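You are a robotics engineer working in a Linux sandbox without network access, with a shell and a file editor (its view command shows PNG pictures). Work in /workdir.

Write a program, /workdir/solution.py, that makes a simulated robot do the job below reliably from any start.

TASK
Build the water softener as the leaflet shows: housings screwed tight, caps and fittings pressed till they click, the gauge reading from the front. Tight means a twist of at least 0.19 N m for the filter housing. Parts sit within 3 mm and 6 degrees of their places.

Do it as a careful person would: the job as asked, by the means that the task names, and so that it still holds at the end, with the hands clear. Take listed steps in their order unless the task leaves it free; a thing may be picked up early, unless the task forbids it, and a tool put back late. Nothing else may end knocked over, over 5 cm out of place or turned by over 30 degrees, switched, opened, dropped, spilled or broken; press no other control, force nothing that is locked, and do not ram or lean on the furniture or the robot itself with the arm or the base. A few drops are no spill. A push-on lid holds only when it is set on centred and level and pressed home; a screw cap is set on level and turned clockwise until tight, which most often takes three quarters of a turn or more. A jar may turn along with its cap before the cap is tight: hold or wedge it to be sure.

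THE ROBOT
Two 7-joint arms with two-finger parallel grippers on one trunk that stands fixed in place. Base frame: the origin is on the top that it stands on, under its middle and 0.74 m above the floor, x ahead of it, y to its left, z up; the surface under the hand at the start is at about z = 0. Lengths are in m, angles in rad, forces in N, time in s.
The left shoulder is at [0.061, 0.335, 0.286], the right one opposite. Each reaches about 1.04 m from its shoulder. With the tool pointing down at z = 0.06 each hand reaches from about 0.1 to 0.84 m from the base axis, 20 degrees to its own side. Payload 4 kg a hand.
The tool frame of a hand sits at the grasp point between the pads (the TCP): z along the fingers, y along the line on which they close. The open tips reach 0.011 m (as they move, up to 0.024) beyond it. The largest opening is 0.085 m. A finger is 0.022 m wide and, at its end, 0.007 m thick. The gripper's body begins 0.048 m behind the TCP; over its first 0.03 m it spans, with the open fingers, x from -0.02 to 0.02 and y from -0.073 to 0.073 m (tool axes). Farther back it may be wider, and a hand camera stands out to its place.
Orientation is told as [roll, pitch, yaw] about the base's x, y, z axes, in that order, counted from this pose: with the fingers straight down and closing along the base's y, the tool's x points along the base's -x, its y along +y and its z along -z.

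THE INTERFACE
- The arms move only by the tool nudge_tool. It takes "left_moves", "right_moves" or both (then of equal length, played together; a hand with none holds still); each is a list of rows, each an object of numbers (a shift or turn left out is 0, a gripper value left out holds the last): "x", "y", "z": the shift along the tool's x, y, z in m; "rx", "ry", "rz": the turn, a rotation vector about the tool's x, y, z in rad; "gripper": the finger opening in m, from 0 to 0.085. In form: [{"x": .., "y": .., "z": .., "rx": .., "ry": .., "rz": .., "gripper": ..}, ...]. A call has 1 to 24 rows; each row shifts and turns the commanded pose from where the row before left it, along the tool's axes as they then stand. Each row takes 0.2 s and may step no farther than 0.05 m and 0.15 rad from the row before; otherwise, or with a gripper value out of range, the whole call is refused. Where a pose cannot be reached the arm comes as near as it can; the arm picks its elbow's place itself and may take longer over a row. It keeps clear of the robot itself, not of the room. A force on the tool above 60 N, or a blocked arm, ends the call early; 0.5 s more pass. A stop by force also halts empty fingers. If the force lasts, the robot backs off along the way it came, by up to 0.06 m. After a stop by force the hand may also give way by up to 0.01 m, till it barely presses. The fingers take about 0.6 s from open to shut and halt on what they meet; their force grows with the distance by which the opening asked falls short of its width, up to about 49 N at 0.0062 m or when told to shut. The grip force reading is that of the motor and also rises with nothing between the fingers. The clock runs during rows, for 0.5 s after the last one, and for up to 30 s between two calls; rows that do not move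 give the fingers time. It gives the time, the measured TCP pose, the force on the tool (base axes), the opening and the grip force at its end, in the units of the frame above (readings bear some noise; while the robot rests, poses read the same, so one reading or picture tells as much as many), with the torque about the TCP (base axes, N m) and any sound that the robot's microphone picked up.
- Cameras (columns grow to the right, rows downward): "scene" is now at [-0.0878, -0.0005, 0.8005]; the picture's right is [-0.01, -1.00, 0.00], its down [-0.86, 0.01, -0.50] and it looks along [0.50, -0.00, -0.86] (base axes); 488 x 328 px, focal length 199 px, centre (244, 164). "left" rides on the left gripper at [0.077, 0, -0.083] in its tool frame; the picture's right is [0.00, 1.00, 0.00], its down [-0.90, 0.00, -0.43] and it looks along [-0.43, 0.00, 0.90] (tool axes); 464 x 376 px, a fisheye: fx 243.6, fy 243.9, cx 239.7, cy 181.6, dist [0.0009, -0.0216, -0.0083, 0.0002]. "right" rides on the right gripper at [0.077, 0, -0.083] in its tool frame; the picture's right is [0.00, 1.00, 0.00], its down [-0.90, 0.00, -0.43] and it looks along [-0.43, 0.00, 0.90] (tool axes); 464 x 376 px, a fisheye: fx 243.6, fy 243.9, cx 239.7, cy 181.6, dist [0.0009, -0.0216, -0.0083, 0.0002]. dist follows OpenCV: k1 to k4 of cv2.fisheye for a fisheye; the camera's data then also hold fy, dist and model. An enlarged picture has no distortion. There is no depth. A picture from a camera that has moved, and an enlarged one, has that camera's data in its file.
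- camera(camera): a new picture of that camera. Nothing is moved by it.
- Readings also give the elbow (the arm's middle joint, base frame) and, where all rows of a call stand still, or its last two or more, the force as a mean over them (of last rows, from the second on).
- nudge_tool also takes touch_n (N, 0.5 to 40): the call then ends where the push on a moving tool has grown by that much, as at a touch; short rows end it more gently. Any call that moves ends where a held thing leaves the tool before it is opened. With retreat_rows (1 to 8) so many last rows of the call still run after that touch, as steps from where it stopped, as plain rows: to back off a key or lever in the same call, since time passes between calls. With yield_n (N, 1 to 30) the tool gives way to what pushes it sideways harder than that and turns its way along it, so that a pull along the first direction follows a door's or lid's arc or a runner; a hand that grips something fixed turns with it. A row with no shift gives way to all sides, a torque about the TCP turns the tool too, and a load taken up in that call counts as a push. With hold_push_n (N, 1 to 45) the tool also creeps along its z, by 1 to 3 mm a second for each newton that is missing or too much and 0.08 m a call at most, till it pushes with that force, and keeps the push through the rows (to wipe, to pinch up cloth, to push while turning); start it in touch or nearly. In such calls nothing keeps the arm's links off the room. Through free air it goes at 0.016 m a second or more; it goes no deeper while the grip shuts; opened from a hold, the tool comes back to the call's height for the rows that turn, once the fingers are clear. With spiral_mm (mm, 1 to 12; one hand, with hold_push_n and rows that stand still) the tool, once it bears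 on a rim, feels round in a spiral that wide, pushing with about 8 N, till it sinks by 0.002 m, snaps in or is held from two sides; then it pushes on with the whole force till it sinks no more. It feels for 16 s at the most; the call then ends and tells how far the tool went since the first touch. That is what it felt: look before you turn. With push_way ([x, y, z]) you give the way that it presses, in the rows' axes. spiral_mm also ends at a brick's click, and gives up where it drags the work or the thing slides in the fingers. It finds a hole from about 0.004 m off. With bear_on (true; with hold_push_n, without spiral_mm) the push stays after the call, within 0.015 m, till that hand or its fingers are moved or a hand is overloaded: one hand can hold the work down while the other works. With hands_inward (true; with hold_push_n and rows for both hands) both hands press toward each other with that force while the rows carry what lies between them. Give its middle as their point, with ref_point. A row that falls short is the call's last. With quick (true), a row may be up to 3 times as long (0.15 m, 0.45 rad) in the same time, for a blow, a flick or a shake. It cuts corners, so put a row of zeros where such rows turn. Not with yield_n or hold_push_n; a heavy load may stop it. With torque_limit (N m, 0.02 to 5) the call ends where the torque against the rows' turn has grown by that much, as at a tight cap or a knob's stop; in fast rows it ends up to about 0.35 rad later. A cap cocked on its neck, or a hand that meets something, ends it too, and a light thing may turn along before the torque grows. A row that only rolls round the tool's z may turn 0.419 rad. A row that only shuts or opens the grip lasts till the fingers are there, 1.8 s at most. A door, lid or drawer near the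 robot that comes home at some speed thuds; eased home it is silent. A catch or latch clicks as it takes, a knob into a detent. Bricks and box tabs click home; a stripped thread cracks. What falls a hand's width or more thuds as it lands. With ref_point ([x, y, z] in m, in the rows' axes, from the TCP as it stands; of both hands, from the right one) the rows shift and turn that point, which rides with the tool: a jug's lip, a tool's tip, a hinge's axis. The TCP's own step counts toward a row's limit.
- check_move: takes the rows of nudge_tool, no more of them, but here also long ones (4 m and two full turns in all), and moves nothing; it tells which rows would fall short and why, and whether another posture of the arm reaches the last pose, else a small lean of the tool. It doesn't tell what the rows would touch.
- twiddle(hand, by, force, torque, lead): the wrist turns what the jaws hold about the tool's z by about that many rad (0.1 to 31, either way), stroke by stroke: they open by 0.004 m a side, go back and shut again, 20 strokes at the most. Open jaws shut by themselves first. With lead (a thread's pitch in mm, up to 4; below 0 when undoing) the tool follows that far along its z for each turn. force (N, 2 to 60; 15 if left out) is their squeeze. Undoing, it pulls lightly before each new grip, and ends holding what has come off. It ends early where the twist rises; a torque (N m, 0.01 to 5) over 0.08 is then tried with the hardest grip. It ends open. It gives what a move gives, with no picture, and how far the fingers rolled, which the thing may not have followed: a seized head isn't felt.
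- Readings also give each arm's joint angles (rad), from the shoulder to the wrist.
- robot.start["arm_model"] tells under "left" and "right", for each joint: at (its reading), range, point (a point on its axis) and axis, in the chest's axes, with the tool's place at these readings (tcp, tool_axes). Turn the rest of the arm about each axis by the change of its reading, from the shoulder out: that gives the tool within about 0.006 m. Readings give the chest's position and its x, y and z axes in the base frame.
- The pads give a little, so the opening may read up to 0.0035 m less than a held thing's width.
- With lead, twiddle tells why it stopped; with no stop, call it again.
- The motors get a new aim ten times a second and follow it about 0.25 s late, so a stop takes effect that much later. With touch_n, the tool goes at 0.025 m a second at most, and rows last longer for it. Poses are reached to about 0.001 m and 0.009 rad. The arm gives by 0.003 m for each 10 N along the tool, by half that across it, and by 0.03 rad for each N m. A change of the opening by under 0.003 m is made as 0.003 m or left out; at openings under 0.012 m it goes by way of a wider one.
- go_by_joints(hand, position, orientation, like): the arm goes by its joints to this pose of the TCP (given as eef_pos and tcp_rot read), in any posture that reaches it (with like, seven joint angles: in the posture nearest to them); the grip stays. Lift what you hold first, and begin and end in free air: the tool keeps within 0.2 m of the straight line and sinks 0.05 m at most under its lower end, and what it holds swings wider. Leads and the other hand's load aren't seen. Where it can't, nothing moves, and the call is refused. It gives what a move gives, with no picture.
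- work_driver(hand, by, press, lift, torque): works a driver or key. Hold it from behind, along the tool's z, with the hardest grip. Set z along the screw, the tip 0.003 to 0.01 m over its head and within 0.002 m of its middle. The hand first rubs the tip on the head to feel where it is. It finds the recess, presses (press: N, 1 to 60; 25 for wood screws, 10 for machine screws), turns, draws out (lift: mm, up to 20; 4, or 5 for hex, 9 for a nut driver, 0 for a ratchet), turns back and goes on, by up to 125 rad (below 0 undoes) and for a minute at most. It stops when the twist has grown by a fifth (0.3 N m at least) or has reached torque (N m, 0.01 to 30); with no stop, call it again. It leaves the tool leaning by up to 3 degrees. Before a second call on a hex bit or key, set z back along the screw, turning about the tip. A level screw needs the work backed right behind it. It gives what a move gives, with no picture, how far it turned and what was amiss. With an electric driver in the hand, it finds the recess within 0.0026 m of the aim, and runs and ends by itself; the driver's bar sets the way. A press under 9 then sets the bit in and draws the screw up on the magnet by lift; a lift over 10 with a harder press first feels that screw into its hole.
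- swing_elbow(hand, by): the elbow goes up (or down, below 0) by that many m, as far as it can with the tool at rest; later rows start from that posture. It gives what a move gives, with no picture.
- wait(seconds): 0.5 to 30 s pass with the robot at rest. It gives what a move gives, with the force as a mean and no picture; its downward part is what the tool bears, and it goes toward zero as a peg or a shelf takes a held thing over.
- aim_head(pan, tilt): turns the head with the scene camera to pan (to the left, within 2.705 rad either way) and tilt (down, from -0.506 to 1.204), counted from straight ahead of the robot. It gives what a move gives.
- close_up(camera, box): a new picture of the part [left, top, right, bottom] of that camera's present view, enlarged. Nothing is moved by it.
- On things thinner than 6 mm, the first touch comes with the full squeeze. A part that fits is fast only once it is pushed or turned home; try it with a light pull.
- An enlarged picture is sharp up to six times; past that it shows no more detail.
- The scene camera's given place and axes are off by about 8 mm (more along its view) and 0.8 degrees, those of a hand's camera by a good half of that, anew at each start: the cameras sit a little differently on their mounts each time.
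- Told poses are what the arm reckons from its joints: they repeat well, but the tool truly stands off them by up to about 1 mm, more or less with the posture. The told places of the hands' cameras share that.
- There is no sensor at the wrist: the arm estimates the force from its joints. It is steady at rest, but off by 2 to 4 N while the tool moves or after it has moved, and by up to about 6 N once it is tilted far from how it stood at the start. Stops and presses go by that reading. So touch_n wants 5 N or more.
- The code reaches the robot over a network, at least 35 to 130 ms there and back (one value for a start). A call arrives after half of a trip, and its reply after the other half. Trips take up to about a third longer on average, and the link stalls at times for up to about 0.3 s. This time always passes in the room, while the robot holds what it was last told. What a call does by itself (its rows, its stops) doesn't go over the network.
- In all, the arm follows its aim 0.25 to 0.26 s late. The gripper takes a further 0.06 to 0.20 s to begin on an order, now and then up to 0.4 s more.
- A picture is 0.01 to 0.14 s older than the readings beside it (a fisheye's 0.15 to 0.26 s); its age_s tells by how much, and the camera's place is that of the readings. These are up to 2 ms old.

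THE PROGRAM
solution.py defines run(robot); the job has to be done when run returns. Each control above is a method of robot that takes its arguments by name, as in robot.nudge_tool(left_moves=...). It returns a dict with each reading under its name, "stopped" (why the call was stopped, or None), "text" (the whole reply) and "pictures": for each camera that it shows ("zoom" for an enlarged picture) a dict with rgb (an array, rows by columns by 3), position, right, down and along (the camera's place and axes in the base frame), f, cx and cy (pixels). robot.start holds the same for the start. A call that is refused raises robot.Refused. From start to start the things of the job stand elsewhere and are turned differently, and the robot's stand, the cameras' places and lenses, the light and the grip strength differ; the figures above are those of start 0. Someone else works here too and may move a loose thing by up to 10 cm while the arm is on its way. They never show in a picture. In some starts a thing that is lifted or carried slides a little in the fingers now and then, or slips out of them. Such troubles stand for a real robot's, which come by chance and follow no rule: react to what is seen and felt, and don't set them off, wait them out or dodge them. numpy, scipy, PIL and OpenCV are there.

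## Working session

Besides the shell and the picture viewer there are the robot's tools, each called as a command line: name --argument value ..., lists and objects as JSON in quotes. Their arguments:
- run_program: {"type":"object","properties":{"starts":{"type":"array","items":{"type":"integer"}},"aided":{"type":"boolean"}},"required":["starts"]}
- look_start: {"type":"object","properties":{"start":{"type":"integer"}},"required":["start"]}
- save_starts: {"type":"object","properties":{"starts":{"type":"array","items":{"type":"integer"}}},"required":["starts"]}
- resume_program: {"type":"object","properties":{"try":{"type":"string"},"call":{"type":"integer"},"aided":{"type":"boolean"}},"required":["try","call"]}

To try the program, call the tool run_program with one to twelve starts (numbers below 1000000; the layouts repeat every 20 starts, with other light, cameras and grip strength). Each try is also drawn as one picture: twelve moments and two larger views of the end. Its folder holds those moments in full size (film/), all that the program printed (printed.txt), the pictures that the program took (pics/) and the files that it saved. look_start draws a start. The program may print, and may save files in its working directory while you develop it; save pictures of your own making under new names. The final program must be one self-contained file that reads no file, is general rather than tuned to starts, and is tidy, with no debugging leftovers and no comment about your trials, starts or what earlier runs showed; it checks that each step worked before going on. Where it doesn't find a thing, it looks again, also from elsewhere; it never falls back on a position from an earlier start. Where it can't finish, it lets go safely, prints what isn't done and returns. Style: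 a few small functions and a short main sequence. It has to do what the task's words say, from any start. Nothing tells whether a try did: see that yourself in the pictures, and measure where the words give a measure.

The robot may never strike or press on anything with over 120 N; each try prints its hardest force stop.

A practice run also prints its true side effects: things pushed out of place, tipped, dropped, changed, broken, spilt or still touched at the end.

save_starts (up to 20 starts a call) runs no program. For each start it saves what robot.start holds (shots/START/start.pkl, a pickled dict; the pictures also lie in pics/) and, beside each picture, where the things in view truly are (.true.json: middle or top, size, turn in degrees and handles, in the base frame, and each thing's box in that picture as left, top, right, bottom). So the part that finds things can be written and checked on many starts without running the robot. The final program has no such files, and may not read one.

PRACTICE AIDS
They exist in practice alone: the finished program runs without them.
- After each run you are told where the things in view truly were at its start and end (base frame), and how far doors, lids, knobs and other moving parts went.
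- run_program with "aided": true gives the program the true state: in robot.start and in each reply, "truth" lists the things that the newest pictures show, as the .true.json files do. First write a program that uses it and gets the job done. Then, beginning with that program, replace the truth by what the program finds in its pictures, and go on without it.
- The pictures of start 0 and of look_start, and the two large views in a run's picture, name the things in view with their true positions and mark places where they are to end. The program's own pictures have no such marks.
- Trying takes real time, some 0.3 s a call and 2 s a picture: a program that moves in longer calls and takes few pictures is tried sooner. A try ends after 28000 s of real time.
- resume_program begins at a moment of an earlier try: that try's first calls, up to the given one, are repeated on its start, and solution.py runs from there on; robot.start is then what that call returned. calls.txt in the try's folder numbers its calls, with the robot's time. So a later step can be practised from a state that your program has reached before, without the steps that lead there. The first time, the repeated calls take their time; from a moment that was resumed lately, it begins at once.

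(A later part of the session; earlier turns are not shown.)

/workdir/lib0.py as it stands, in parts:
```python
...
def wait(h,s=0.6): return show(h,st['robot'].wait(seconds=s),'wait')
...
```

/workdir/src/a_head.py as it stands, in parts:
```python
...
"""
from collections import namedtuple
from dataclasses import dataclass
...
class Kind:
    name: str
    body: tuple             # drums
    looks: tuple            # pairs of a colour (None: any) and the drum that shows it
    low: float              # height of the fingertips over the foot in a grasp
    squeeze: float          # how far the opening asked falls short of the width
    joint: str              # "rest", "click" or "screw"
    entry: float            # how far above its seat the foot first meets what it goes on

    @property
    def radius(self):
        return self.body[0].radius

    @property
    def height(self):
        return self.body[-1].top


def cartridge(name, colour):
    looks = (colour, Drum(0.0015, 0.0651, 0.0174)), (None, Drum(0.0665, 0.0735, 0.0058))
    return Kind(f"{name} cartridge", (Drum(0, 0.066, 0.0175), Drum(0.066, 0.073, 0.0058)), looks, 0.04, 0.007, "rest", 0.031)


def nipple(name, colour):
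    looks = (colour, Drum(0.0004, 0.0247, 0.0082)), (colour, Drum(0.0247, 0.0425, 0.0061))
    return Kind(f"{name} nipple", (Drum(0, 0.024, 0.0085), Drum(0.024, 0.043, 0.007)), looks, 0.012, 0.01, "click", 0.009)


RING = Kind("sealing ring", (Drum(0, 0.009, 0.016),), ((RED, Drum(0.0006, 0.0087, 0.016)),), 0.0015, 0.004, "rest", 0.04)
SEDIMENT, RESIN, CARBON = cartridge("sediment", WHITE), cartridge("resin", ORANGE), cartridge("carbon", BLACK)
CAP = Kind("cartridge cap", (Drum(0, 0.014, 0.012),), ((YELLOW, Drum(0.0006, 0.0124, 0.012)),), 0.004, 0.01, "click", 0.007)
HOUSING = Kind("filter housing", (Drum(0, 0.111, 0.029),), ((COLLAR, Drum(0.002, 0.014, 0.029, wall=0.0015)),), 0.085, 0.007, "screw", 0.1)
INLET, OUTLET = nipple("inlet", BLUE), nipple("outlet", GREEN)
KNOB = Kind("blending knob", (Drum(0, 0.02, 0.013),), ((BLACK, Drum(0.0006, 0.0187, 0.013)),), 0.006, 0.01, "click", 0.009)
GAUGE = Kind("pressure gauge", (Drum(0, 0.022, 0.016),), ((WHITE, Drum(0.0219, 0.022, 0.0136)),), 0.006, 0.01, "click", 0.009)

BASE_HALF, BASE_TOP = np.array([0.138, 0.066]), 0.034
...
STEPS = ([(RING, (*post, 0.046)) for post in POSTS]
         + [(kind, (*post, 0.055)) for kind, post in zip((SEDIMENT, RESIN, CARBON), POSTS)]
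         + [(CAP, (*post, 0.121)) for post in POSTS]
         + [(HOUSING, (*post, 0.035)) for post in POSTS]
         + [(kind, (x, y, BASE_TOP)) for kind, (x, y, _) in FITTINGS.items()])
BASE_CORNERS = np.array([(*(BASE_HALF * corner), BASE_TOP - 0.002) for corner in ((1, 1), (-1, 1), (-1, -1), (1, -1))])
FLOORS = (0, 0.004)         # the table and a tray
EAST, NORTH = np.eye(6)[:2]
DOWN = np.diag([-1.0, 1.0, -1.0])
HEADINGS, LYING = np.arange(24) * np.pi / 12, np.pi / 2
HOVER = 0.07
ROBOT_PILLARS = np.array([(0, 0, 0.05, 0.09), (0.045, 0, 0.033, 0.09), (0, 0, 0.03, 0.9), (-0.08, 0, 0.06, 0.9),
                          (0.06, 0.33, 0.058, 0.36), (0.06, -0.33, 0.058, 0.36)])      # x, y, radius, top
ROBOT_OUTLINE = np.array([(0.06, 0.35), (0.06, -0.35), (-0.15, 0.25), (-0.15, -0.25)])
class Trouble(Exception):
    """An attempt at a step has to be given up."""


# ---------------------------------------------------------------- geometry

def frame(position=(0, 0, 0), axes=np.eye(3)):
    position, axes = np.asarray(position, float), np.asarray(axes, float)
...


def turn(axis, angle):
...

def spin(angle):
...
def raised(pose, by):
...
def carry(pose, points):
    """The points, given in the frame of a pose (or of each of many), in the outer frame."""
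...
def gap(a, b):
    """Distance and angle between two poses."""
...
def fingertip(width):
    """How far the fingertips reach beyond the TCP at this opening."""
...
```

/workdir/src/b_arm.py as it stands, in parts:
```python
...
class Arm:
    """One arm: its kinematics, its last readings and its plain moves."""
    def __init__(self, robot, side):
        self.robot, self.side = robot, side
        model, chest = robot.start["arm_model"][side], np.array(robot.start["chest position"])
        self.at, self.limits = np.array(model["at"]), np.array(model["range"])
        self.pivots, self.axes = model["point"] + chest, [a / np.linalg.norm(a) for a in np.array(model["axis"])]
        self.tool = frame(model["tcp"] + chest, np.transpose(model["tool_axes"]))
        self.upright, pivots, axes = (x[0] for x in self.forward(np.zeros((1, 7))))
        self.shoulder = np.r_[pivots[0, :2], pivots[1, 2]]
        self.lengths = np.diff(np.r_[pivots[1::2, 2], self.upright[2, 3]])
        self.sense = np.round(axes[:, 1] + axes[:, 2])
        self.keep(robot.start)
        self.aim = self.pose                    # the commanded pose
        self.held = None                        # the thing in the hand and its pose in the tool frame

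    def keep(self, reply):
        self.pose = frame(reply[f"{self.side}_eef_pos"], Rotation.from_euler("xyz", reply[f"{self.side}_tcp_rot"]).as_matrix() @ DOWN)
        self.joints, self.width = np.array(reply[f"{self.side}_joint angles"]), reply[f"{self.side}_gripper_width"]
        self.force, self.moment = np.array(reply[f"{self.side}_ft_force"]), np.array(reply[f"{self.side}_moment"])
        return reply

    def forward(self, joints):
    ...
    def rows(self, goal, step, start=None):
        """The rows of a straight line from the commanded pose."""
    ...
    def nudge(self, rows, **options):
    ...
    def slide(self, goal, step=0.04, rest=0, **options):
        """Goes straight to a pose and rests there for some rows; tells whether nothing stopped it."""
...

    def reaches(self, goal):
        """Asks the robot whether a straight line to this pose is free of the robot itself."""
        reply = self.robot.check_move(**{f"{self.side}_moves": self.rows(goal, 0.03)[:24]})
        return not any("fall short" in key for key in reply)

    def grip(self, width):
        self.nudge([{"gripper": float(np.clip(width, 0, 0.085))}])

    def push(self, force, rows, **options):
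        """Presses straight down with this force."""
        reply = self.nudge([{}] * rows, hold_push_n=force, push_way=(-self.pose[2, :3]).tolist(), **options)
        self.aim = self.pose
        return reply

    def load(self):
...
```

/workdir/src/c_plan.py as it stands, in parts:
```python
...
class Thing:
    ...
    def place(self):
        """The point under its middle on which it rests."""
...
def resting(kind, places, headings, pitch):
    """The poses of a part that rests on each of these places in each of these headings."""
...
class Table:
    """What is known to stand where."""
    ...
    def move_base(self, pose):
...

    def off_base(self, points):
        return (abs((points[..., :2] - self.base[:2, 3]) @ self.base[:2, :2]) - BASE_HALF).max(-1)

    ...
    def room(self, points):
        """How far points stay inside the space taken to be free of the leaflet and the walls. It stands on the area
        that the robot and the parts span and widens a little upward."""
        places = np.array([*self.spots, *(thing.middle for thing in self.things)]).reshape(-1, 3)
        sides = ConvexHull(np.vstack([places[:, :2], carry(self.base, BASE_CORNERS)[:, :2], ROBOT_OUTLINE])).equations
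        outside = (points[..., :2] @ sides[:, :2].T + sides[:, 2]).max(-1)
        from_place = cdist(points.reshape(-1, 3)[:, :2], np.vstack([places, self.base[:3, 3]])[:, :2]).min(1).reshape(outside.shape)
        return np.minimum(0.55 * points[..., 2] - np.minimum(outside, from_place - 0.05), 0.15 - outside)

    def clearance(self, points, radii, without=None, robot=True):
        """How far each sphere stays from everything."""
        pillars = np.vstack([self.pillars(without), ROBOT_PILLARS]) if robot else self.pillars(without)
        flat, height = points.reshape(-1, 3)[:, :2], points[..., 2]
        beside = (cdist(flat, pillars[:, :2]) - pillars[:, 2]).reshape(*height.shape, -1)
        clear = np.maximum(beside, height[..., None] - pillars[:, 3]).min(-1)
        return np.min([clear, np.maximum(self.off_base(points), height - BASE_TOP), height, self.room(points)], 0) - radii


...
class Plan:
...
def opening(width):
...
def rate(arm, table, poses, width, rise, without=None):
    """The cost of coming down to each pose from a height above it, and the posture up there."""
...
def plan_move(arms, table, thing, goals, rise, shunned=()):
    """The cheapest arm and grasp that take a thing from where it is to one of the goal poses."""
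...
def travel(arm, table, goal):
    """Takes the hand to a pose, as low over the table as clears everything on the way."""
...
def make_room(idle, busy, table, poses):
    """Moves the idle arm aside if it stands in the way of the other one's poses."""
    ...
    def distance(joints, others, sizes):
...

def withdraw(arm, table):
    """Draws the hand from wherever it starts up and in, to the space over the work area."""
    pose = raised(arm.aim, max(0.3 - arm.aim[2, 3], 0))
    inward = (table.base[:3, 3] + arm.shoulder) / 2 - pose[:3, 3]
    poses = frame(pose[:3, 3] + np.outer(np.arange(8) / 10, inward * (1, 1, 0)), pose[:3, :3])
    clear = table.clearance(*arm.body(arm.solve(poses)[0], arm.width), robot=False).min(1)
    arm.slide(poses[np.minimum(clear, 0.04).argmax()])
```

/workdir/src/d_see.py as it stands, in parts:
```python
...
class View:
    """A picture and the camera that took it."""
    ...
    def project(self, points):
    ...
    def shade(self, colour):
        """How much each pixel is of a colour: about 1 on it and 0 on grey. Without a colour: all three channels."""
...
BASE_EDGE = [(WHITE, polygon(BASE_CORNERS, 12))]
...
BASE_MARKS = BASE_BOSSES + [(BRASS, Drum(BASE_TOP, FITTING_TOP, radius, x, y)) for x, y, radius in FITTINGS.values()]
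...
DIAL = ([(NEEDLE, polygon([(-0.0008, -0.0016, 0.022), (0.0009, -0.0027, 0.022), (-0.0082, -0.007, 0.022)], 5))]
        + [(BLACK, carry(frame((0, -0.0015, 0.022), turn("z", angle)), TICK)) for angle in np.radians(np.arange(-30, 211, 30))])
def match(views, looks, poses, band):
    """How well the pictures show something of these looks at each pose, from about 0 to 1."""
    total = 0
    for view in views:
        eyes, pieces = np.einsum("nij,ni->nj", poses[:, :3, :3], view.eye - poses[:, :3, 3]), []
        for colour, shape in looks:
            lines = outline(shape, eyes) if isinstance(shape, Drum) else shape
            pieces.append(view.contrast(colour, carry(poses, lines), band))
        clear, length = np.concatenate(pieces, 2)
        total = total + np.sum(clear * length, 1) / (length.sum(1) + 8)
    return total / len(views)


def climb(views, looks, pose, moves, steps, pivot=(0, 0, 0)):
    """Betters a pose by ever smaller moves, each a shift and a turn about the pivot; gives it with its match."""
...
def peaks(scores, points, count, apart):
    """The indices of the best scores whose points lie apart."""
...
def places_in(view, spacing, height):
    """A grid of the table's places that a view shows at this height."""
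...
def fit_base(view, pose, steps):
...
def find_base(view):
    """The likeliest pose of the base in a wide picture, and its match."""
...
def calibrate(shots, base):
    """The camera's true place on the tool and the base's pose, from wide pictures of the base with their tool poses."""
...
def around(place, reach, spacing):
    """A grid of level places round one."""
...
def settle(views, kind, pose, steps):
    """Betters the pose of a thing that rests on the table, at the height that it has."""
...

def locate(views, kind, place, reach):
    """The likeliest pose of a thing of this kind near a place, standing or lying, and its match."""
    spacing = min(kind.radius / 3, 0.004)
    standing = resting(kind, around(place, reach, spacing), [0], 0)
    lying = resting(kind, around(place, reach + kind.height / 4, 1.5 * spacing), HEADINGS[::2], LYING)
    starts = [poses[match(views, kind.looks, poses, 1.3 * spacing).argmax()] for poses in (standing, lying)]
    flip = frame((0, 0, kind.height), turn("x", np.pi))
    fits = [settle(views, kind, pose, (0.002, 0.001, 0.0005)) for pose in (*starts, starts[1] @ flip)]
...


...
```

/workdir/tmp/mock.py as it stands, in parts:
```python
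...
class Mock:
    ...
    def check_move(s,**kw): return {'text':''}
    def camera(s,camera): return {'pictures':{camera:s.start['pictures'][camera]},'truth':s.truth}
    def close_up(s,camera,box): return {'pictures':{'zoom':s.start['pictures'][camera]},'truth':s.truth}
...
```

View /workdir/tmp/a.png

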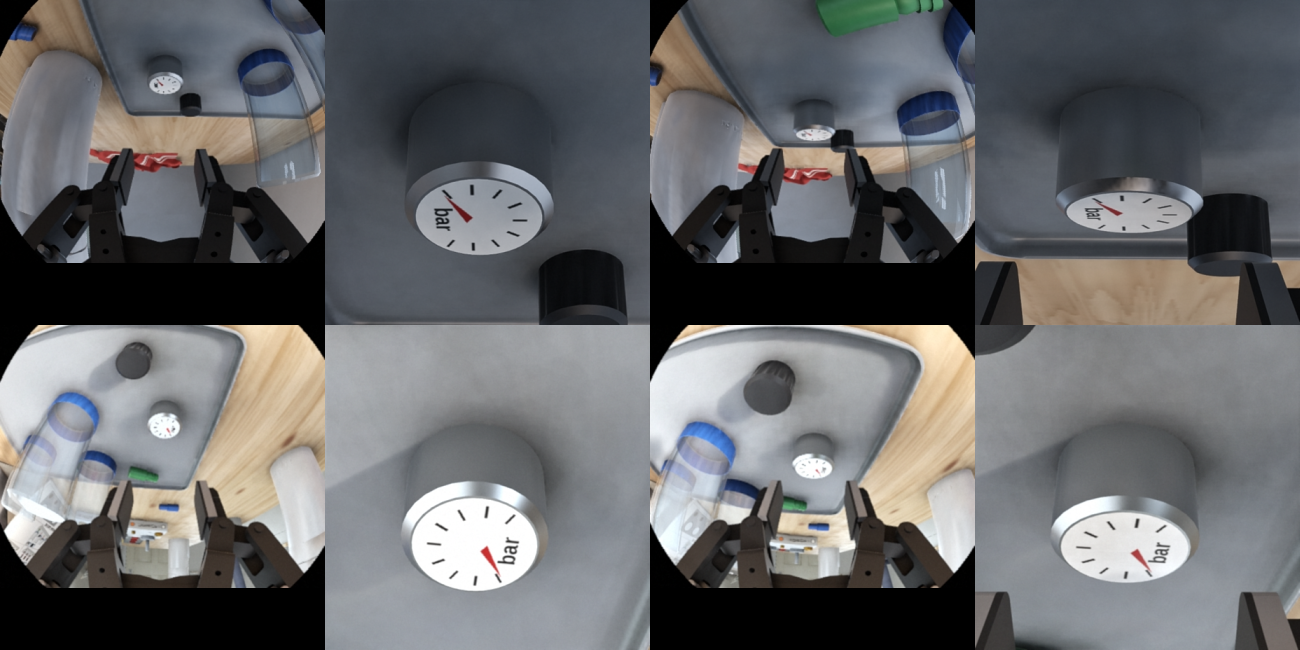

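```bash
cd /workdir && python - <<'E'
import re
p='src/a_head.py'; s=open(p).read()
s=s.replace('''    entry: float            # how far above its seat the foot first meets what it goes on
''','''    entry: float            # how far above its seat the foot first meets what it goes on
    sure: float             # the least match in an enlarged picture
''')
s=s.replace('looks, 0.04, 0.007, "rest", 0.031)','looks, 0.04, 0.007, "rest", 0.031, 0.5)')
s=s.replace('looks, 0.012, 0.01, "click", 0.009)','looks, 0.012, 0.01, "click", 0.009, 0.35)')
s=s.replace('0.0015, 0.004, "rest", 0.04)','0.0015, 0.004, "rest", 0.04, 0.55)')
s=s.replace('0.004, 0.01, "click", 0.007)','0.004, 0.01, "click", 0.007, 0.55)')
s=s.replace('0.085, 0.007, "screw", 0.1)','0.085, 0.007, "screw", 0.1, 0.45)')
s=s.replace('0.006, 0.01, "click", 0.009)\nGAUGE','0.006, 0.01, "click", 0.009, 0.6)\nGAUGE')
s=s.replace('0.0136)),), 0.006, 0.01, "click", 0.009)','0.0136)),), 0.006, 0.01, "click", 0.009, 0.35)')
s=s.replace('''HOVER = 0.07
''','''HOVER = 0.07
CAMERA = np.array([0.077, 0, -0.083])       # in the tool frame
''')
s=s.replace("from collections import namedtuple","from collections import Counter, namedtuple")
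open(p,'w').write(s)

p='src/b_arm.py'; s=open(p).read()
s=s.replace('''        self.keep(robot.start)
        self.aim = self.pose                    # the commanded pose
        self.held = None                        # the thing in the hand and its pose in the tool frame
''','''        self.held = None                        # the thing in the hand and its pose in the tool frame
        self.clicked = False
        self.keep(robot.start)
        self.aim = self.pose                    # the commanded pose
        self.lens, self.mount = View(robot.start["pictures"][side]), np.eye(4)
        self.camera = np.linalg.inv(self.pose) @ self.lens.pose
''')
s=s.replace('''        self.force, self.moment = np.array(reply[f"{self.side}_ft_force"]), np.array(reply[f"{self.side}_moment"])
        return reply
''','''        self.squeeze = reply[f"{self.side}_grip_force"]
        self.clicked |= "snap" in str(reply.get("heard"))
        if self.held and "left the tool" in str(reply.get("stopped")):
            self.aim = self.pose
            raise Trouble("it slipped out of the fingers")
        return reply
''')
s=s.replace('''    def grip(self, width):
        self.nudge([{"gripper": float(np.clip(width, 0, 0.085))}])

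    def push(self, force, rows, **options):
        """Presses straight down with this force."""
        reply = self.nudge([{}] * rows, hold_push_n=force, push_way=(-self.pose[2, :3]).tolist(), **options)
        self.aim = self.pose
        return reply
''','''    def rise(self, by):
        self.slide(raised(self.aim, by), 0.02)

    def lower(self, goal):
        """Goes slowly to a pose; tells whether it touched something first."""
        return not self.slide(goal, 0.0025, rest=1, touch_n=8)

    def grip(self, width):
        self.nudge([{"gripper": float(np.clip(width, 0, 0.085))}])

    def holds(self, width):
        return -0.0036 < self.width - width < 0.002 and self.squeeze > 6

    def push(self, force, **options):
        """Presses straight down with this force and eases off again."""
        way = (-self.pose[2, :3]).tolist()
        self.nudge([{}] * 10, hold_push_n=force, push_way=way, **options)
        self.nudge([{}] * 6, hold_push_n=2, push_way=way)
        self.aim = self.pose

    def look(self, point=None, span=0):
        """The view of the hand's camera at rest: all of it, or enlarged to this span round a point."""
        self.keep(self.robot.wait(seconds=0.5))
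        self.aim, self.lens.pose = self.pose, self.pose @ self.mount @ self.camera
        correction = self.pose @ self.mount @ np.linalg.inv(self.pose)
        if point is None:
            return View(self.robot.camera(camera=self.side)["pictures"][self.side], correction)
        half = np.clip(span / 2 * self.lens.picture["f"] / np.linalg.norm(point - self.lens.eye), 39, 150)
        middle = np.clip(self.lens.project(point), half, np.array(self.lens.logs.shape[1::-1]) - half)
        box = [int(side) for side in (*(middle - half), *(middle + half))]
        return View(self.robot.close_up(camera=self.side, box=box)["pictures"]["zoom"], correction)
''')
s=s.replace('''    def reaches(self, goal):
        """Asks the robot whether a straight line to this pose is free of the robot itself."""
        reply = self.robot.check_move(**{f"{self.side}_moves": self.rows(goal, 0.03)[:24]})
        return not any("fall short" in key for key in reply)

''','')
open(p,'w').write(s)

p='src/c_plan.py'; s=open(p).read()
s=s.replace('''    def off_base(self, points):''','''    def missing(self):
        return Counter(kind for kind, _ in STEPS) - Counter(thing.kind for thing in self.things)

    def places(self):
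        return np.array([self.base[:3, 3], *self.spots, *(thing.place for thing in self.things)])

    def off_base(self, points):''')
s=s.replace('''        places = np.array([*self.spots, *(thing.middle for thing in self.things)]).reshape(-1, 3)
        sides = ConvexHull(np.vstack([places[:, :2], carry(self.base, BASE_CORNERS)[:, :2], ROBOT_OUTLINE])).equations
        outside = (points[..., :2] @ sides[:, :2].T + sides[:, 2]).max(-1)
        from_place = cdist(points.reshape(-1, 3)[:, :2], np.vstack([places, self.base[:3, 3]])[:, :2]).min(1).reshape(outside.shape)
''','''        places = self.places()[:, :2]
        sides = ConvexHull(np.vstack([places, carry(self.base, BASE_CORNERS)[:, :2], ROBOT_OUTLINE])).equations
        outside = (points[..., :2] @ sides[:, :2].T + sides[:, 2]).max(-1)
        from_place = cdist(points.reshape(-1, 3)[:, :2], places).min(1).reshape(outside.shape)
''')
s=s.replace('''    def clearance(self, points, radii, without=None, robot=True):
        """How far each sphere stays from everything."""
        pillars = np.vstack([self.pillars(without), ROBOT_PILLARS]) if robot else self.pillars(without)
        flat, height = points.reshape(-1, 3)[:, :2], points[..., 2]
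        beside = (cdist(flat, pillars[:, :2]) - pillars[:, 2]).reshape(*height.shape, -1)
        clear = np.maximum(beside, height[..., None] - pillars[:, 3]).min(-1)
        return np.min([clear, np.maximum(self.off_base(points), height - BASE_TOP), height, self.room(points)], 0) - radii
''','''    def distance(self, points, without=None, robot=True):
        """How far points are from the nearest known thing."""
        pillars = np.vstack([self.pillars(without), ROBOT_PILLARS]) if robot else self.pillars(without)
        flat, height = points.reshape(-1, 3)[:, :2], points[..., 2]
        beside = (cdist(flat, pillars[:, :2]) - pillars[:, 2]).reshape(*height.shape, -1)
        clear = np.maximum(beside, height[..., None] - pillars[:, 3]).min(-1)
        return np.minimum(clear, np.maximum(self.off_base(points), height - BASE_TOP))

    def clearance(self, points, radii, without=None, robot=True):
        """How far each sphere stays from everything."""
        return np.min([self.distance(points, without, robot), points[..., 2], self.room(points)], 0) - radii

    def admits(self, thing):
        """Whether a thing could be where it seems to be without standing in another."""
        return self.distance(thing.middle[None], thing)[0] > 0.6 * min(thing.kind.radius, thing.kind.height / 2)
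''')
s=s.replace('''def withdraw(arm, table):''','''def go(arms, arm, table, *poses):
    """Takes an arm to the first of some poses, with the other one out of the way of them all."""
    arms.sort(key=lambda other: other is not arm)
    make_room(arms[1], arm, table, poses)
    travel(arm, table, poses[0])


def withdraw(arm, table):''')
open(p,'w').write(s)

p='src/d_see.py'; s=open(p).read()
i=s.index('def locate('); s=s[:i]+'''def locate(views, thing, reach):
    """The likeliest pose of a thing near its supposed place, standing or lying, and its match."""
    kind, spacing = thing.kind, min(thing.kind.radius / 3, 0.004)
    standing = resting(kind, around(thing.place, reach, spacing), [np.arctan2(thing.pose[1, 0], thing.pose[0, 0])], 0)
    starts = [standing[match(views, kind.looks, standing, 1.3 * spacing).argmax()]]
    if kind is not GAUGE:
        lying = resting(kind, around(thing.place, reach + kind.height / 4, 1.5 * spacing), HEADINGS[::2], LYING)
        starts.append(lying[match(views, kind.looks, lying, 1.3 * spacing).argmax()])
        starts.append(starts[1] @ frame((0, 0, kind.height), turn("x", np.pi)))
    fits = [settle(views, kind, pose, (0.002, 0.001, 0.0005)) for pose in starts]
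    return fits[np.argmax([score + 0.03 * (i == 0) for i, (_, score) in enumerate(fits)])]


def read_dial(views, pose):
    """The gauge's pose by the marks on its dial, and their match."""
    poses = (frame(around(np.zeros(3), 0.0031, 0.001))[:, None] @ pose @ spin(np.arange(72) * np.pi / 36)).reshape(-1, 4, 4)
    start = poses[match(views, DIAL, poses, 0.001).argmax()]
    return climb(views, DIAL, start, [EAST, NORTH, (0, 0, 0, *(90 * pose[:3, 2]))], (0.0004, 0.0002, 0.0001))


def examine(views, thing, reach):
    """The exact pose of a thing in enlarged pictures, or None. Several pictures also tell on what it stands."""
    kind, (pose, _) = thing.kind, locate(views, thing, reach)
    found = Thing(kind, pose)
    ray, height = views[0].eye - found.middle, found.place[2]
    fits = []
    for floor in [height] + [floor for floor in FLOORS if len(views) > 1 and 0.001 < abs(floor - height) < 0.01]:
        start = frame(ray / ray[2] * (floor - height)) @ pose
        fits.append(read_dial(views, start) if kind is GAUGE else settle(views, kind, start, (0.0005, 0.00025, 0.00012)))
    pose, clear = fits[np.argmax([score + 0.01 * (i == 0) for i, (_, score) in enumerate(fits)])]
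    return pose if clear > kind.sure else None


def detect(view, kind, table):
    """The things of a kind that a wide picture may show and the table doesn't list, each with its match."""
    colour, drum = kind.looks[0]
    spacing = min(kind.radius / 2, 0.005)
    places = places_in(view, spacing, drum.top)
    places = places[cdist(places, table.places()).min(1) < 0.5]
    places[:, 2] = np.where(table.off_base(places) < 0, BASE_TOP, FLOORS[1])
    toward = (view.eye - places) * (1, 1, 0)
    fronts = places + (0, 0, (drum.top + drum.bottom) / 2) + 0.7 * drum.radius * toward / np.linalg.norm(toward, axis=1)[:, None]
    shown = cv2.dilate(view.shade(colour), np.ones((9, 9)) if drum.wall else None)
    places = places[map_coordinates(shown, view.project(fronts).T[::-1], order=0) > 0.4]
    places = places[np.linalg.norm(places - view.eye, axis=1) < 1.6 * view.eye[2]]
    places = places[table.distance(places + (0, 0, 0.004)) > 0.002]
    scores = np.concatenate([match([view], kind.looks[:1], frame(some), 1.2 * spacing) for some in np.array_split(places, 8)])
    fits = [locate([view], Thing(kind, frame(places[i])), spacing) for i in peaks(scores - 0.15, places, 6, 1.7 * kind.radius)]
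    return [(Thing(kind, pose), clear) for pose, clear in fits]


'''
open(p,'w').write(s)
E
cat > src/e_find.py <<'E'
# ---------------------------------------------------------------- finding things

def span(kind):
    """The width of an enlarged picture of a thing."""
    return 0.04 + np.hypot(kind.height, 2 * kind.radius)


def scene_tiles(robot):
    """The middle of the scene camera's view in six enlarged pictures."""
    boxes = [[left, top, left + 122, top + 122] for left in (76, 183, 290) for top in (55, 160)]
    return [robot.close_up(camera="scene", box=box)["pictures"]["zoom"] for box in boxes]


def spot_base(robot, arms):
    """The base's rough pose by the scene camera, which looks again with the hands raised and the head turned."""
    pose, clear = find_base(View(robot.start["pictures"]["scene"]))
    for pan in (0, 0.5, -0.5):
        if clear > 0.62:
            break
        for arm in arms:
            arm.slide(frame((-0.04, 0.1 * arm.shoulder[1], 0.03)) @ arm.aim)
        robot.aim_head(pan=pan, tilt=1.0)
        pose, clear = max((pose, clear), find_base(View(robot.camera(camera="scene")["pictures"]["scene"])), key=lambda fit: fit[1])
    if clear < 0.45:
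        raise Trouble("the base is not to be seen")
    return pose


def tour(arms, arm, table, height):
    """Wide views of the base from two places in two headings, with the tool's poses."""
    poses = frame(raised(table.base, height)[:3, 3], turn("z", HEADINGS) @ DOWN)[:, None] @ frame([(0, -0.055, 0), (0, 0.055, 0)])
    cost, joints = rate(arm, table, poses.reshape(-1, 4, 4), arm.width, 0)
    cost = np.minimum(cost, 100).reshape(-1, 2).sum(1)
    way = abs(joints[::2] - arm.joints).max(1)[:, None] + abs(joints[::2, None] - joints[::2]).max(2)
    total = cost[:, None] + cost + way + 8 * np.maximum(np.cos(HEADINGS[:, None] - HEADINGS), -0.8)
    first, second = np.unravel_index(total.argmin(), total.shape)
    for pose in (*poses[first], *poses[second]):
        go(arms, arm, table, pose)
        yield arm.look(), arm.pose


def calibrate_arm(arms, arm, table):
    """Finds how the hand's camera sits on the tool; gives the base's pose as this arm sees it."""
    for _ in range(3):
        shots = list(tour(arms, arm, table, 0.18))
        rough, clear = max((find_base(view) for view, _ in shots[::-3]), key=lambda fit: fit[1])
        if clear > 0.4:
            mount, base, sights, miss = calibrate([(view.picture, tool) for view, tool in shots], rough)
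            table.base = base
            if sights >= 16 and miss < 0.6:
                arm.mount = mount
                return base
    raise Trouble("the hand's camera does not show the base clearly")


def outlook(arms, table, point, slant=0, unlike=None):
    """Brings a hand's camera to where it sees a point: with at least this slant, and not from the given place."""
    options = []
    for rank, arm in enumerate(arms):
        shifts = frame([(x, y, -0.26) for x in (0, 0.1) for y in (-0.2, -0.1, 0, 0.1, 0.2)])
        poses = np.vstack([arm.aim[None], *(frame(point * (1, 1, 0), turn("z", HEADINGS[::2]) @ DOWN)[:, None] @ shifts)])
        cost, joints = rate(arm, table, poses, arm.width, 0)
        cost += 1 + rank + abs(joints - arm.joints).max(1)
        cost[0] = 0
        eyes = carry(poses, [CAMERA])[:, 0]
        x, y, z = np.einsum("nij,ni->jn", poses[:, :3, :3], point - eyes)
        cost[(x < -0.6 * z) | (x > 0.15 * z) | (abs(y) > 0.62 * z) | (z > 0.45)] = np.inf
        hidden = table.distance(np.linspace(point, eyes, 30)[3:]).min(0) < 0.012
        cost += 8 * hidden + 8 * (np.hypot(x, y) < slant * z)
        if unlike is not None:
            cost[np.linalg.norm(eyes - unlike, axis=1) < 0.1] = np.inf
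        options.append((cost.min(), cost.argmin(), arm, poses[cost.argmin()]))
    cost, index, arm, pose = min(options, key=lambda option: option[0])
    if np.isinf(cost):
        raise Trouble("no camera gets near enough")
    if index:
        go(arms, arm, table, pose)
    return arm


def confirm(arms, table, hint, seen_from):
    """Looks closely, from another place, at what seemed to be a thing, and lists it if it is one."""
    try:
        arm = outlook(arms, table, hint.middle, 0.3 * (hint.kind is HOUSING), seen_from)
    except Trouble:
        return
    hint.pose = examine([arm.look(hint.middle, span(hint.kind) + 0.03)], hint, 0.02)
    if hint.pose is not None and table.admits(hint):
        table.things.append(hint)


def follow_hints(arms, table, views):
    """Tries what some wide views show of the missing things, the likeliest first."""
    for kind in (RING, HOUSING, CAP, RESIN, INLET, OUTLET, SEDIMENT, CARBON, GAUGE, KNOB):
        if kind in table.missing():
            hints = [(clear - 0.6 * max(cdist([hint.place], table.places()).min() - 0.1, 0), hint, view.eye)
                     for view in views for hint, clear in detect(view, kind, table)]
            for worth, hint, eye in sorted(hints, key=lambda entry: -entry[0])[:8]:
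                if worth > 0.7 * kind.sure and kind in table.missing() and table.admits(hint):
                    confirm(arms, table, hint, eye)


def overviews(arms, table, near):
    """Wide views from ever more places, beginning near one."""
    eye, grid = None, np.mgrid[0:0.9:0.17, -0.68:0.7:0.17, 0:1].reshape(3, -1).T
    grid = grid[cdist(grid, table.places()).min(1) < 0.2]
    for count, point in enumerate([near, near, *grid[np.argsort(np.linalg.norm(grid - near, axis=1))]]):
        if count == 2:
            scene = View(arms[0].robot.camera(camera="scene")["pictures"]["scene"])
            shift = table.base[:3, 3] - fit_base(scene, table.base, (0.016, 0.008, 0.004, 0.002))[0][:3, 3]
            yield [View(tile, frame(shift)) for tile in scene_tiles(arms[0].robot)]
        try:
            view = outlook(arms, table, point + (0, 0, 0.02), 0.3, eye).look()
        except Trouble:
            continue
        eye = view.eye
        yield [view]


def search(arms, table, near):
    """Looks for the missing things until all are found or no view is left."""
    if table.missing():
        for views in overviews(arms, table, near):
            follow_hints(arms, table, views)
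            if not table.missing():
                break


def survey(robot, arms, table):
    """Finds the base, calibrates the hands' cameras on it and finds the parts."""
    table.base = rough = spot_base(robot, arms)
    tiles = scene_tiles(robot)
    for arm in arms:
        withdraw(arm, table)
    arms.sort(key=lambda arm: np.linalg.norm(arm.aim[:2, 3] - rough[:2, 3]))
    first, second = (calibrate_arm(arms, arm, table) for arm in tuple(arms))
    if gap(first, second)[0] < 0.004:
        table.base = frame((first[:3, 3] + second[:3, 3]) / 2, Rotation.from_matrix([first[:3, :3], second[:3, :3]]).mean().as_matrix())
    follow_hints(arms, table, [View(tile, frame(table.base[:3, 3] - rough[:3, 3])) for tile in tiles])
    search(arms, table, table.places().mean(0))


def check_base(arms, arm, table):
    """Makes sure from where the hand is that the base has stayed in its place; else finds it anew and says so."""
    view = arm.look()
    pose, clear = fit_base(view, table.base, (0.004, 0.002, 0.001))
    if clear > 0.2 and gap(pose, table.base)[0] < 0.004:
        return True
    views, before = [view for view, _ in tour(arms, arm, table, 0.3)], table.base
    poses = (frame(around(np.zeros(3), 0.12, 0.008))[:, None] @ table.base @ spin(np.arange(-6, 7) * 0.08)).reshape(-1, 4, 4)
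    start = poses[match(views[::2], BASE_EDGE, poses, 0.008).argmax()]
    pose, clear = climb(views, BASE_MARKS + BASE_EDGE, start, [EAST, NORTH, (0, 0, 0, 0, 0, 9)], 0.004 / 2 ** np.arange(5))
    if clear < 0.2:
        raise Trouble("the base is not to be seen")
    if gap(pose, before)[0] > 0.002 or gap(pose, before)[1] > 0.015:
        table.move_base(pose)
    return False


E
cat > src/f_work.py <<'E'
# ---------------------------------------------------------------- handling

def fit_hold(arm, view):
    """The held thing's pose in the tool frame as a picture shows it, and its match."""
    thing, hold = arm.held
    x, y, z = arm.pose[:3, :3].T
    pivot = np.linalg.inv(hold) @ (0, 0, fingertip(arm.width) - 0.008, 1)
    moves, looks = [(*x, 0, 0, 0), (*z, 0, 0, 0), (0, 0, 0, *(y * 1.5 / max(thing.kind.height, 0.03)))], thing.kind.looks
    pose, clear = climb([view], looks, arm.pose @ hold, moves, 0.002 / 2 ** np.arange(5), pivot[:3])
    return np.linalg.inv(arm.pose) @ pose, clear


def look_at_load(arm):
    thing, hold = arm.held
    return arm.look(Thing(thing.kind, arm.pose @ hold).middle, span(thing.kind) - 0.02)


def approach(arms, table, thing, plan):
    """Lowers the open fingers round a thing, which is looked at from two heights on the way."""
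    arm, kind, views = plan.arm, thing.kind, []
    go(arms, arm, table, raised(thing.pose @ plan.grasp, HOVER), raised(plan.goal @ plan.grasp, HOVER))
    arm.grip(opening(plan.width))
    for height in (0.025, 0):
        views.append(arm.look(thing.middle, span(kind)))
        before, pose = thing.pose, examine(views, thing, 0.012)
        if pose is None:
            table.things.remove(thing)
            raise Trouble("it is no longer where it was")
        thing.pose = pose
        if gap(before, pose)[1] > 0.3 or np.isinf(rate(arm, table, pose @ plan.grasp[None], opening(plan.width), 0, thing)[0][0]):
            raise Trouble("it needs another grasp")
        arm.slide(raised(pose @ plan.grasp, height), 0.005, rest=1, touch_n=8)
        if gap(arm.pose, raised(pose @ plan.grasp, height))[0] > 0.003:
            raise Blocked("the hand did not get round it")


def pick(arms, table, thing, plan):
    """Takes a thing and lifts it; gives how it shows in the fingers before the lift."""
    arm, kind = plan.arm, thing.kind
    approach(arms, table, thing, plan)
    arm.grip(plan.width - kind.squeeze)
    if not arm.holds(plan.width):
        raise Blocked("the fingers did not close on it")
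    hold = np.linalg.inv(arm.pose) @ thing.pose
    centre = carry(hold, [(0, 0, kind.height / 2)])[0]
    arm.held = thing, frame((0, -centre[1], 0)) @ hold
    if thing.pitch == LYING:
        arm.held = thing, arm.held[1] @ squared(arm.held[1], kind)
    elif thing.place[2] < 0.01 and all(np.linalg.norm(thing.place - spot) > 0.02 for spot in table.spots):
        table.spots.append(thing.place)
    shown, _ = fit_hold(arm, look_at_load(arm))
    arm.rise(0.03)
    return shown


def squared(hold, kind):
    """The turn about its middle by which the jaws set a lying thing square to them."""
    axis = hold[:3, 2]
    square = axis * ((0, 1, 0) if abs(axis[1]) > 0.7 else (1, 0, 1))
    rotation = hold[:3, :3].T @ Rotation.align_vectors([square], [axis])[0].as_matrix() @ hold[:3, :3]
    return frame((0, 0, kind.height / 2), rotation) @ frame((0, 0, -kind.height / 2))


def aim_load(arm, table, plan, shown):
    """The tool's pose that puts the held thing on its goal, allowing for how it has slid in the fingers."""
    thing, hold = arm.held
    view = look_at_load(arm)
    if not arm.holds(plan.width):
        raise Trouble("it slipped out of the fingers")
    now, clear = fit_hold(arm, view)
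    shift, angle = gap(now, shown)
    if shift > 0.0015 or angle > 0.05:
        hold = now @ np.linalg.inv(shown) @ hold
    if thing.kind is GAUGE:
        hold = hold @ spin(turned(arm.pose @ hold, read_dial([view], arm.pose @ hold)[0]))
    arm.held = thing, hold
    return plan.goal @ np.linalg.inv(hold)


def turned(a, b):
    """The angle about its own axis by which one pose is turned against another."""
    return Rotation.from_matrix(a[:3, :3].T @ b[:3, :3]).as_rotvec()[2]


def release(arm):
    thing, hold = arm.held
    thing.pose, arm.held = arm.pose @ hold, None
    arm.grip(opening(arm.width))


def set_down(arm, table, plan, shown):
    """Sets the held thing on a free spot."""
    thing = arm.held[0]
    travel(arm, table, raised(plan.goal @ np.linalg.inv(arm.held[1]), 0.03))
    arm.lower(raised(aim_load(arm, table, plan, shown), -0.006))
    release(arm)
    thing.pose = plan.goal
    arm.rise(0.05)


def insert(arms, table, plan, shown):
    """Lowers the held thing on to its seat, feeling for the way if it lands on a rim."""
    arm, thing = plan.arm, plan.arm.held[0]
    kind, seat = thing.kind, np.linalg.inv(table.base) @ plan.goal
    above = raised(seat @ np.linalg.inv(arm.held[1]), kind.entry + 0.02)
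    travel(arm, table, table.base @ above)
    if not check_base(arms, arm, table):
        travel(arm, table, table.base @ above)
    plan.goal = table.base @ seat
    tool = aim_load(arm, table, plan, shown)
    arm.slide(raised(tool, kind.entry + 0.006), 0.01, rest=2)
    if not arm.lower(raised(tool, -0.008)):
        raise Trouble("there was nothing under it")
    limit = tool[2, 3] + (0.0105 if kind.joint == "screw" else 0.004)
    if arm.pose[2, 3] > limit:
        arm.push(12, spiral_mm=4)
    if arm.pose[2, 3] > limit and not arm.clicked:
        raise Trouble("it did not go on to its seat")


def reach_over(arms, table, thing, height, width):
    """Brings a hand, pointing down and opened this wide, over a seated thing; gives the pose in which its fingertips
    are at this height over the thing's foot."""
    poses = frame(thing.pose[:3, 3] + (0, 0, height + fingertip(width)), turn("z", HEADINGS) @ DOWN)
    options = []
    for rank, arm in enumerate(arms):
        ways = np.vstack([frame(poses[:1, :3, 3], turn("z", turned(poses[0], arm.aim) * -1) @ DOWN), poses])
        cost, joints = rate(arm, table, ways, width, 0.03, thing)
        cost += 5 * rank + abs(joints - arm.joints).max(1)
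        options.append((cost.min(), arm, ways[cost.argmin()]))
    cost, arm, pose = min(options, key=lambda option: option[0])
    if np.isinf(cost):
        raise Trouble("no hand gets at it")
    go(arms, arm, table, raised(pose, thing.kind.height - height + 0.012))
    arm.grip(width)
    return arm, pose


def feel_top(arms, table, thing, force=0):
    """Touches or presses a thing with the shut fingers; gives how far it stands above its seat."""
    arm, pose = reach_over(arms, table, thing, thing.kind.height, 0)
    arm.lower(raised(pose, -0.008))
    if force:
        arm.push(force)
    proud = arm.pose[2, 3] - pose[2, 3]
    arm.rise(0.02)
    return proud


def let_go(arm, goal):
    """Leaves the held thing on its seat and lifts the fingers clear of it."""
    thing = arm.held[0]
    release(arm)
    thing.pose, thing.seated = goal, True
    arm.rise(thing.kind.height - thing.kind.low + 0.015)
    return thing


def press_home(arms, table, plan):
    arm = plan.arm
    if not arm.clicked:
        arm.push(45)
    thing = let_go(arm, plan.goal)
    for _ in range(2):
        if not any(arm.clicked for arm in arms):
            feel_top(arms, table, thing, 45)
    if not any(arm.clicked for arm in arms):
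        thing.seated = False
        raise Trouble("it did not click")


def screw_home(arms, table, plan):
    arm, thing = plan.arm, let_go(plan.arm, plan.goal)
    arm, pose = reach_over(arms, table, thing, HOUSING.low + 0.006, opening(2 * HOUSING.radius))
    arm.lower(pose)
    for _ in range(4):
        reply = arm.keep(arm.robot.twiddle(hand=arm.side, by=6.3, force=30, torque=0.45, lead=3))
        if reply["stopped"]:
            break
    arm.aim = arm.pose
    arm.rise(0.04)
    proud = feel_top(arms, table, thing)
    if "torque asked" not in str(reply["stopped"]) or abs(proud) > 0.0025:
        thing.seated = False
        raise Trouble("it did not screw tight")


def true_up_gauge(arms, table, gauge):
    """Turns the seated gauge until it reads from the front."""
    arm = arms[0]
    arm.rise(0.02)
    for _ in range(5):
        pose, clear = read_dial([arm.look(gauge.middle, span(GAUGE))], gauge.pose)
        error = turned(pose, table.base)
        if clear > GAUGE.sure and abs(error) < 0.04:
            return
        arm, grasp = reach_over(arms, table, gauge, GAUGE.low, opening(2 * GAUGE.radius))
        if clear > GAUGE.sure:
            arm.lower(grasp)
            arm.grip(0)
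            arm.slide(frame(grasp[:3, 3], turn("z", error + 0.02 * np.sign(error)) @ grasp[:3, :3]), rest=2)
            arm.grip(opening(2 * GAUGE.radius))
            arm.rise(0.04)
    raise Trouble("it does not read from the front")


# ---------------------------------------------------------------- the job

def free_spots(table, thing):
    spots = np.array(table.spots).reshape(-1, 3)
    spots = spots[table.distance(spots, thing) > max(thing.kind.radius, thing.kind.height / 2) + 0.006]
    return spots[np.argsort(np.linalg.norm(spots - thing.place, axis=1))[:9]]


def next_move(arms, table, thing, seat, shunned):
    """The plan that takes a thing to its seat, or else to a spot and posture from which that can be done."""
    kind = thing.kind
    seats, rise = table.base @ frame(seat) @ spin([0] if kind is GAUGE else HEADINGS), kind.entry + 0.02
    plan = thing.pitch == 0 and plan_move(arms, table, thing, seats, rise, shunned)
    if plan:
        return plan, True
    plans = []
    for pitch in {0: [0], LYING: [0, LYING]}.get(thing.pitch, [LYING]):
        for spot in free_spots(table, thing):
            plan = plan_move(arms, table, thing, resting(kind, spot, HEADINGS[::2], pitch), 0.03, shunned)
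            if plan:
                onward = pitch == 0 and plan_move(arms, table, Thing(kind, plan.goal), seats, rise)
                plan.cost += onward.cost if onward else 50 + 30 * np.linalg.norm(spot - table.base[:3, 3])
                plans.append(plan)
        if plans:
            return min(plans, key=lambda plan: plan.cost), False
    raise Trouble("no hand gets at it")


def recover(arms, table):
    """After a mishap: puts down what is still held, or strikes off what is lost, and lifts the hand."""
    arm = arms[0]
    arm.aim = arm.pose
    if arm.held and arm.holds(2 * arm.held[0].kind.radius) | arm.holds(arm.held[0].kind.height):
        thing, hold = arm.held
        arm.rise(thing.kind.entry + 0.02)
        spots = free_spots(table, thing)
        goals = resting(thing.kind, spots, HEADINGS, Thing(thing.kind, arm.pose @ hold).pitch)
        cost, joints = rate(arm, table, goals @ np.linalg.inv(hold), opening(arm.width), 0.03, thing)
        goal = goals[np.argmin(cost + abs(joints - arm.joints).max(1))]
        go(arms, arm, table, raised(goal @ np.linalg.inv(hold), 0.03))
        arm.lower(raised(arm.aim, -0.045))
        release(arm)
        thing.pose = goal
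    elif arm.held:
        table.things.remove(arm.held[0])
        arm.held = None
    if arm.width < 0.08:
        arm.grip(arm.width + 0.012)
    arm.rise(0.06 * (arm.pose[2, 3] < 0.22))


def fit_part(arms, table, kind, seat):
    """Does one step of the leaflet, trying afresh after each mishap."""
    shunned, near = [], table.base[:3, 3]
    for _ in range(10):
        try:
            search(arms, table, near)
            loose = [thing for thing in table.things if thing.kind is kind and not thing.seated]
            if not loose:
                raise Trouble("it is not to be seen")
            thing = min(loose, key=lambda thing: np.linalg.norm(thing.place - table.base[:3, 3]))
            plan, final = next_move(arms, table, thing, seat, shunned)
            shown = pick(arms, table, thing, plan)
            if not final:
                set_down(plan.arm, table, plan, shown)
                continue
            for arm in arms:
                arm.clicked = False
            insert(arms, table, plan, shown)
            if kind.joint == "rest":
                let_go(plan.arm, plan.goal)
            else:
                (press_home if kind.joint == "click" else screw_home)(arms, table, plan)
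            return thing
        except Trouble as trouble:
            print(f"{kind.name}: {trouble}")
            near = arms[0].pose[:3, 3] * (1, 1, 0)
            if isinstance(trouble, Blocked):
                shunned.append(arms[0].pose)
            recover(arms, table)
    raise Trouble(f"the {kind.name} could not be fitted")


def run(robot):
    arms, table, done = [Arm(robot, "left"), Arm(robot, "right")], Table(), 0
    try:
        survey(robot, arms, table)
        for kind, seat in STEPS:
            thing = fit_part(arms, table, kind, seat)
            if kind is GAUGE:
                true_up_gauge(arms, table, thing)
            done += 1
        print("The water softener is built.")
    except Trouble as trouble:
        print(f"Stopped, as {trouble}. Not done: {', '.join(kind.name for kind, _ in STEPS[done:])}.")
    arms[0].rise(max(0.24 - arms[0].pose[2, 3], 0))
E
python - <<'E'
p='/workdir/src/a_head.py'; s=open(p).read()
s=s.replace('''    """An attempt at a step has to be given up."""
''','''    """An attempt at a step has to be given up."""


class Blocked(Trouble):
    """A grasp did not work and should not be tried again."""
''')
open(p,'w').write(s)
E
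cat > src/z_dev.py <<'E'


# ---- development logger
import pickle, time, sys
LOG=[]; TRACE=open('trace.txt','w'); TRUTH=[]
def note(*a):
    print(*a,file=TRACE); TRACE.flush()
def things_of(r):
    t=r.get('truth'); return [] if t is None else t if isinstance(t,list) else t['things']
np.set_printoptions(precision=4,suppress=True,linewidth=200)
class Spy:
    def __init__(s,robot): s.r=robot; s.start=robot.start; s.Refused=robot.Refused; s.n=0; s.last=robot.start
    def __getattr__(s,name):
        def call(**kw):
            side=kw.get('hand') or ('left' if 'left_moves' in kw else 'right' if 'right_moves' in kw else None)
            f=sys._getframe(1); who=[]
            while f and f.f_code.co_name!='run' and len(who)<4:
                if f.f_code.co_name not in('nudge','<genexpr>','<listcomp>','wrapped','fit_part'): who.append(f.f_code.co_name)
                f=f.f_back
            args={k:(len(v) if 'moves' in k else np.round(v,3).tolist() if not isinstance(v,str) else v) for k,v in kw.items() if k not in('hand','push_way')}
            head='<'.join(who)
            try: r=getattr(s.r,name)(**kw)
            except s.r.Refused as e: note('  REFUSED',head,side,args,e); raise
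            s.n+=1
            if 'time' in r: s.last=r
            if name in('camera','close_up'):
                TRUTH[:]=things_of(r); pic=r['pictures'][kw['camera'] if name=='camera' else 'zoom']
                LOG.append(dict(n=s.n,who=head,cam=kw['camera'],box=kw.get('box'),pic={k:v for k,v in pic.items() if k!='rgb'},truth=things_of(r),
                                read={k:v for k,v in s.last.items() if k not in('pictures','text','truth','arm_model')}))
                note(s.n,'  picture',len(LOG)-1,head,kw['camera'],kw.get('box',''))
            elif side:
                if name=='go_by_joints': args={'off':np.round(abs(np.array(kw['like'])-r[side+'_joint angles']).max(),2).tolist()}
                extra={k:str(v)[:110] for k,v in r.items() if not k.startswith(('left_','right_','left joints','right joints','chest','head','time','truth','pictures','text','stopped'))}
                note(s.n,r['time'],side[0].upper(),head,{k:v for k,v in args.items() if 'moves' not in k} or '',r[side+'_eef_pos'],r[side+'_tcp_rot'],'F',r[side+'_ft_force'],'w',r[side+'_gripper_width'],r[side+'_grip_force'],
                     ('STOP '+r['stopped'].replace('the force on the tool changed by as much as was asked','touch').split(';')[0]) if r['stopped'] else '',extra or '')
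            elif r.get('heard'): note(s.n,name,'heard',r['heard'])
            return r
        return call
def versus(kind,pose):
    m=Thing(kind,pose).middle; ts=[t for t in TRUTH if t['name']==kind.name]; tilt=np.degrees(np.arccos(np.clip(pose[2,2],-1,1)))
    out=f'{m} tilt {tilt:.0f}'
    if ts:
        t=min(ts,key=lambda t:np.linalg.norm(m-t['centre'])); e=(m-t['centre'])*1000
        out+=f" | err {e[0]:.1f} {e[1]:.1f} {e[2]:.1f} true tilt {t['tilt']}"+(f" yaw err {(np.degrees(np.arctan2(pose[1,0],pose[0,0]))-t['yaw']+180)%360-180:.1f}" if kind is GAUGE else '')
    return out
def base_versus(p):
    t=[t for l in LOG for t in l['truth'] if 'base' in t['name']]
    return f"{p[:2,3]} {np.degrees(np.arctan2(p[1,0],p[0,0])):.1f}"+(f" | true {t[-1]['centre'][:2]} {t[-1]['yaw']}" if t else '')
LAST={}
def watch(name,tell):
    f=globals()[name]
    def wrapped(*a,**k):
        r=f(*a,**k); LAST[name]=r; tell(r,*a,**k); return r
    globals()[name]=wrapped
def state(): 
    if LOG: LOG[-1].setdefault('mounts',{a.side:a.mount for a in LAST.get('arms',[])})
watch('settle',lambda *a:None); watch('locate',lambda *a:None); watch('read_dial',lambda r,v,p:note('    dial',f'{r[1]:.2f}',versus(GAUGE,r[0])))
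watch('examine',lambda r,v,t,reach:(LOG[-1].setdefault('examine',(t.kind.name,t.pose,[x.pose for x in v],reach)),note('    examine',t.kind.name,len(v),f"{LAST['locate'][1]:.2f}",'NONE' if r is None else '',versus(t.kind,LAST['locate'][0] if r is None else r))))
watch('fit_hold',lambda r,arm,v:(LOG[-1].setdefault('hold',(arm.held[0].kind.name,arm.held[1],arm.pose,v.pose)),note('    hold',arm.held[0].kind.name,f'{r[1]:.2f}','moved',(r[0]-arm.held[1])[:3,3]*1000//0.1/10,f'{np.degrees(gap(r[0],arm.held[1])[1]):.1f} fit',versus(arm.held[0].kind,arm.pose@r[0]),'  PRIOR',versus(arm.held[0].kind,arm.pose@arm.held[1]).split('|')[-1])))
watch('calibrate',lambda r,*a:note('    calibrate',r[2],f'{r[3]:.2f}',base_versus(r[1])))
watch('find_base',lambda r,*a:note('    find_base',f'{r[1]:.2f}',base_versus(r[0])))
watch('fit_base',lambda r,v,p,steps:len(steps)==3 and (LOG[-1].setdefault('base',(p,v.pose)),note('    fit_base',f'{r[1]:.2f} off {gap(r[0],p)[0]*1000:.1f} mm {np.degrees(gap(r[0],p)[1]):.1f}',base_versus(r[0]))))
watch('next_move',lambda r,arms,tb,th,*a:note('== plan',th.kind.name,r[0].arm.side,'final' if r[1] else 'aside',f'cost {r[0].cost:.1f} width {r[0].width} lean {np.arccos(-(th.pose@r[0].grasp)[2,2]):.2f} {np.arccos(np.clip(-(r[0].goal@r[0].grasp)[2,2],-1,1)):.2f}',r[0].goal[:3,3],f'cpu {time.process_time():.0f}'))
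watch('feel_top',lambda r,*a:note('    proud',round(r*1000,1)))
_print=print
def print(*a,**k):
    _print(*a,**k)
    if 'file' not in k: _print('PRINT',*a,file=TRACE)
_run=run
def run(robot):
    t0=time.time()
    try: _run(Spy(robot))
    finally:
        pickle.dump(LOG,open('log.pkl','wb')); note('real',time.time()-t0,'cpu',time.process_time())
E
cat > build.sh <<'E'
#!/bin/sh
cd /workdir; cat src/a_head.py src/b_arm.py src/c_plan.py src/d_see.py src/e_find.py src/f_work.py $([ "$1" = final ] || echo src/z_dev.py) > solution.py; python -m pyflakes solution.py 2>/dev/null; python -m py_compile solution.py
E
chmod +x build.sh; ./build.sh; wc -l solution.py; ls runs/018_start22/pics | tail -8; grep picture runs/018_start22/trace.txt | tail -4
```

```text
1286 solution.py
154_right.json
154_right.png
155_zoom.json
155_zoom.png
158_right.json
158_right.png
159_zoom.json
159_zoom.png
134   picture 54 snap right 
135   picture 55 snap right [179, 111, 302, 234]
137   picture 56 snap right 
138   picture 57 snap right [164, 126, 315, 278]
```

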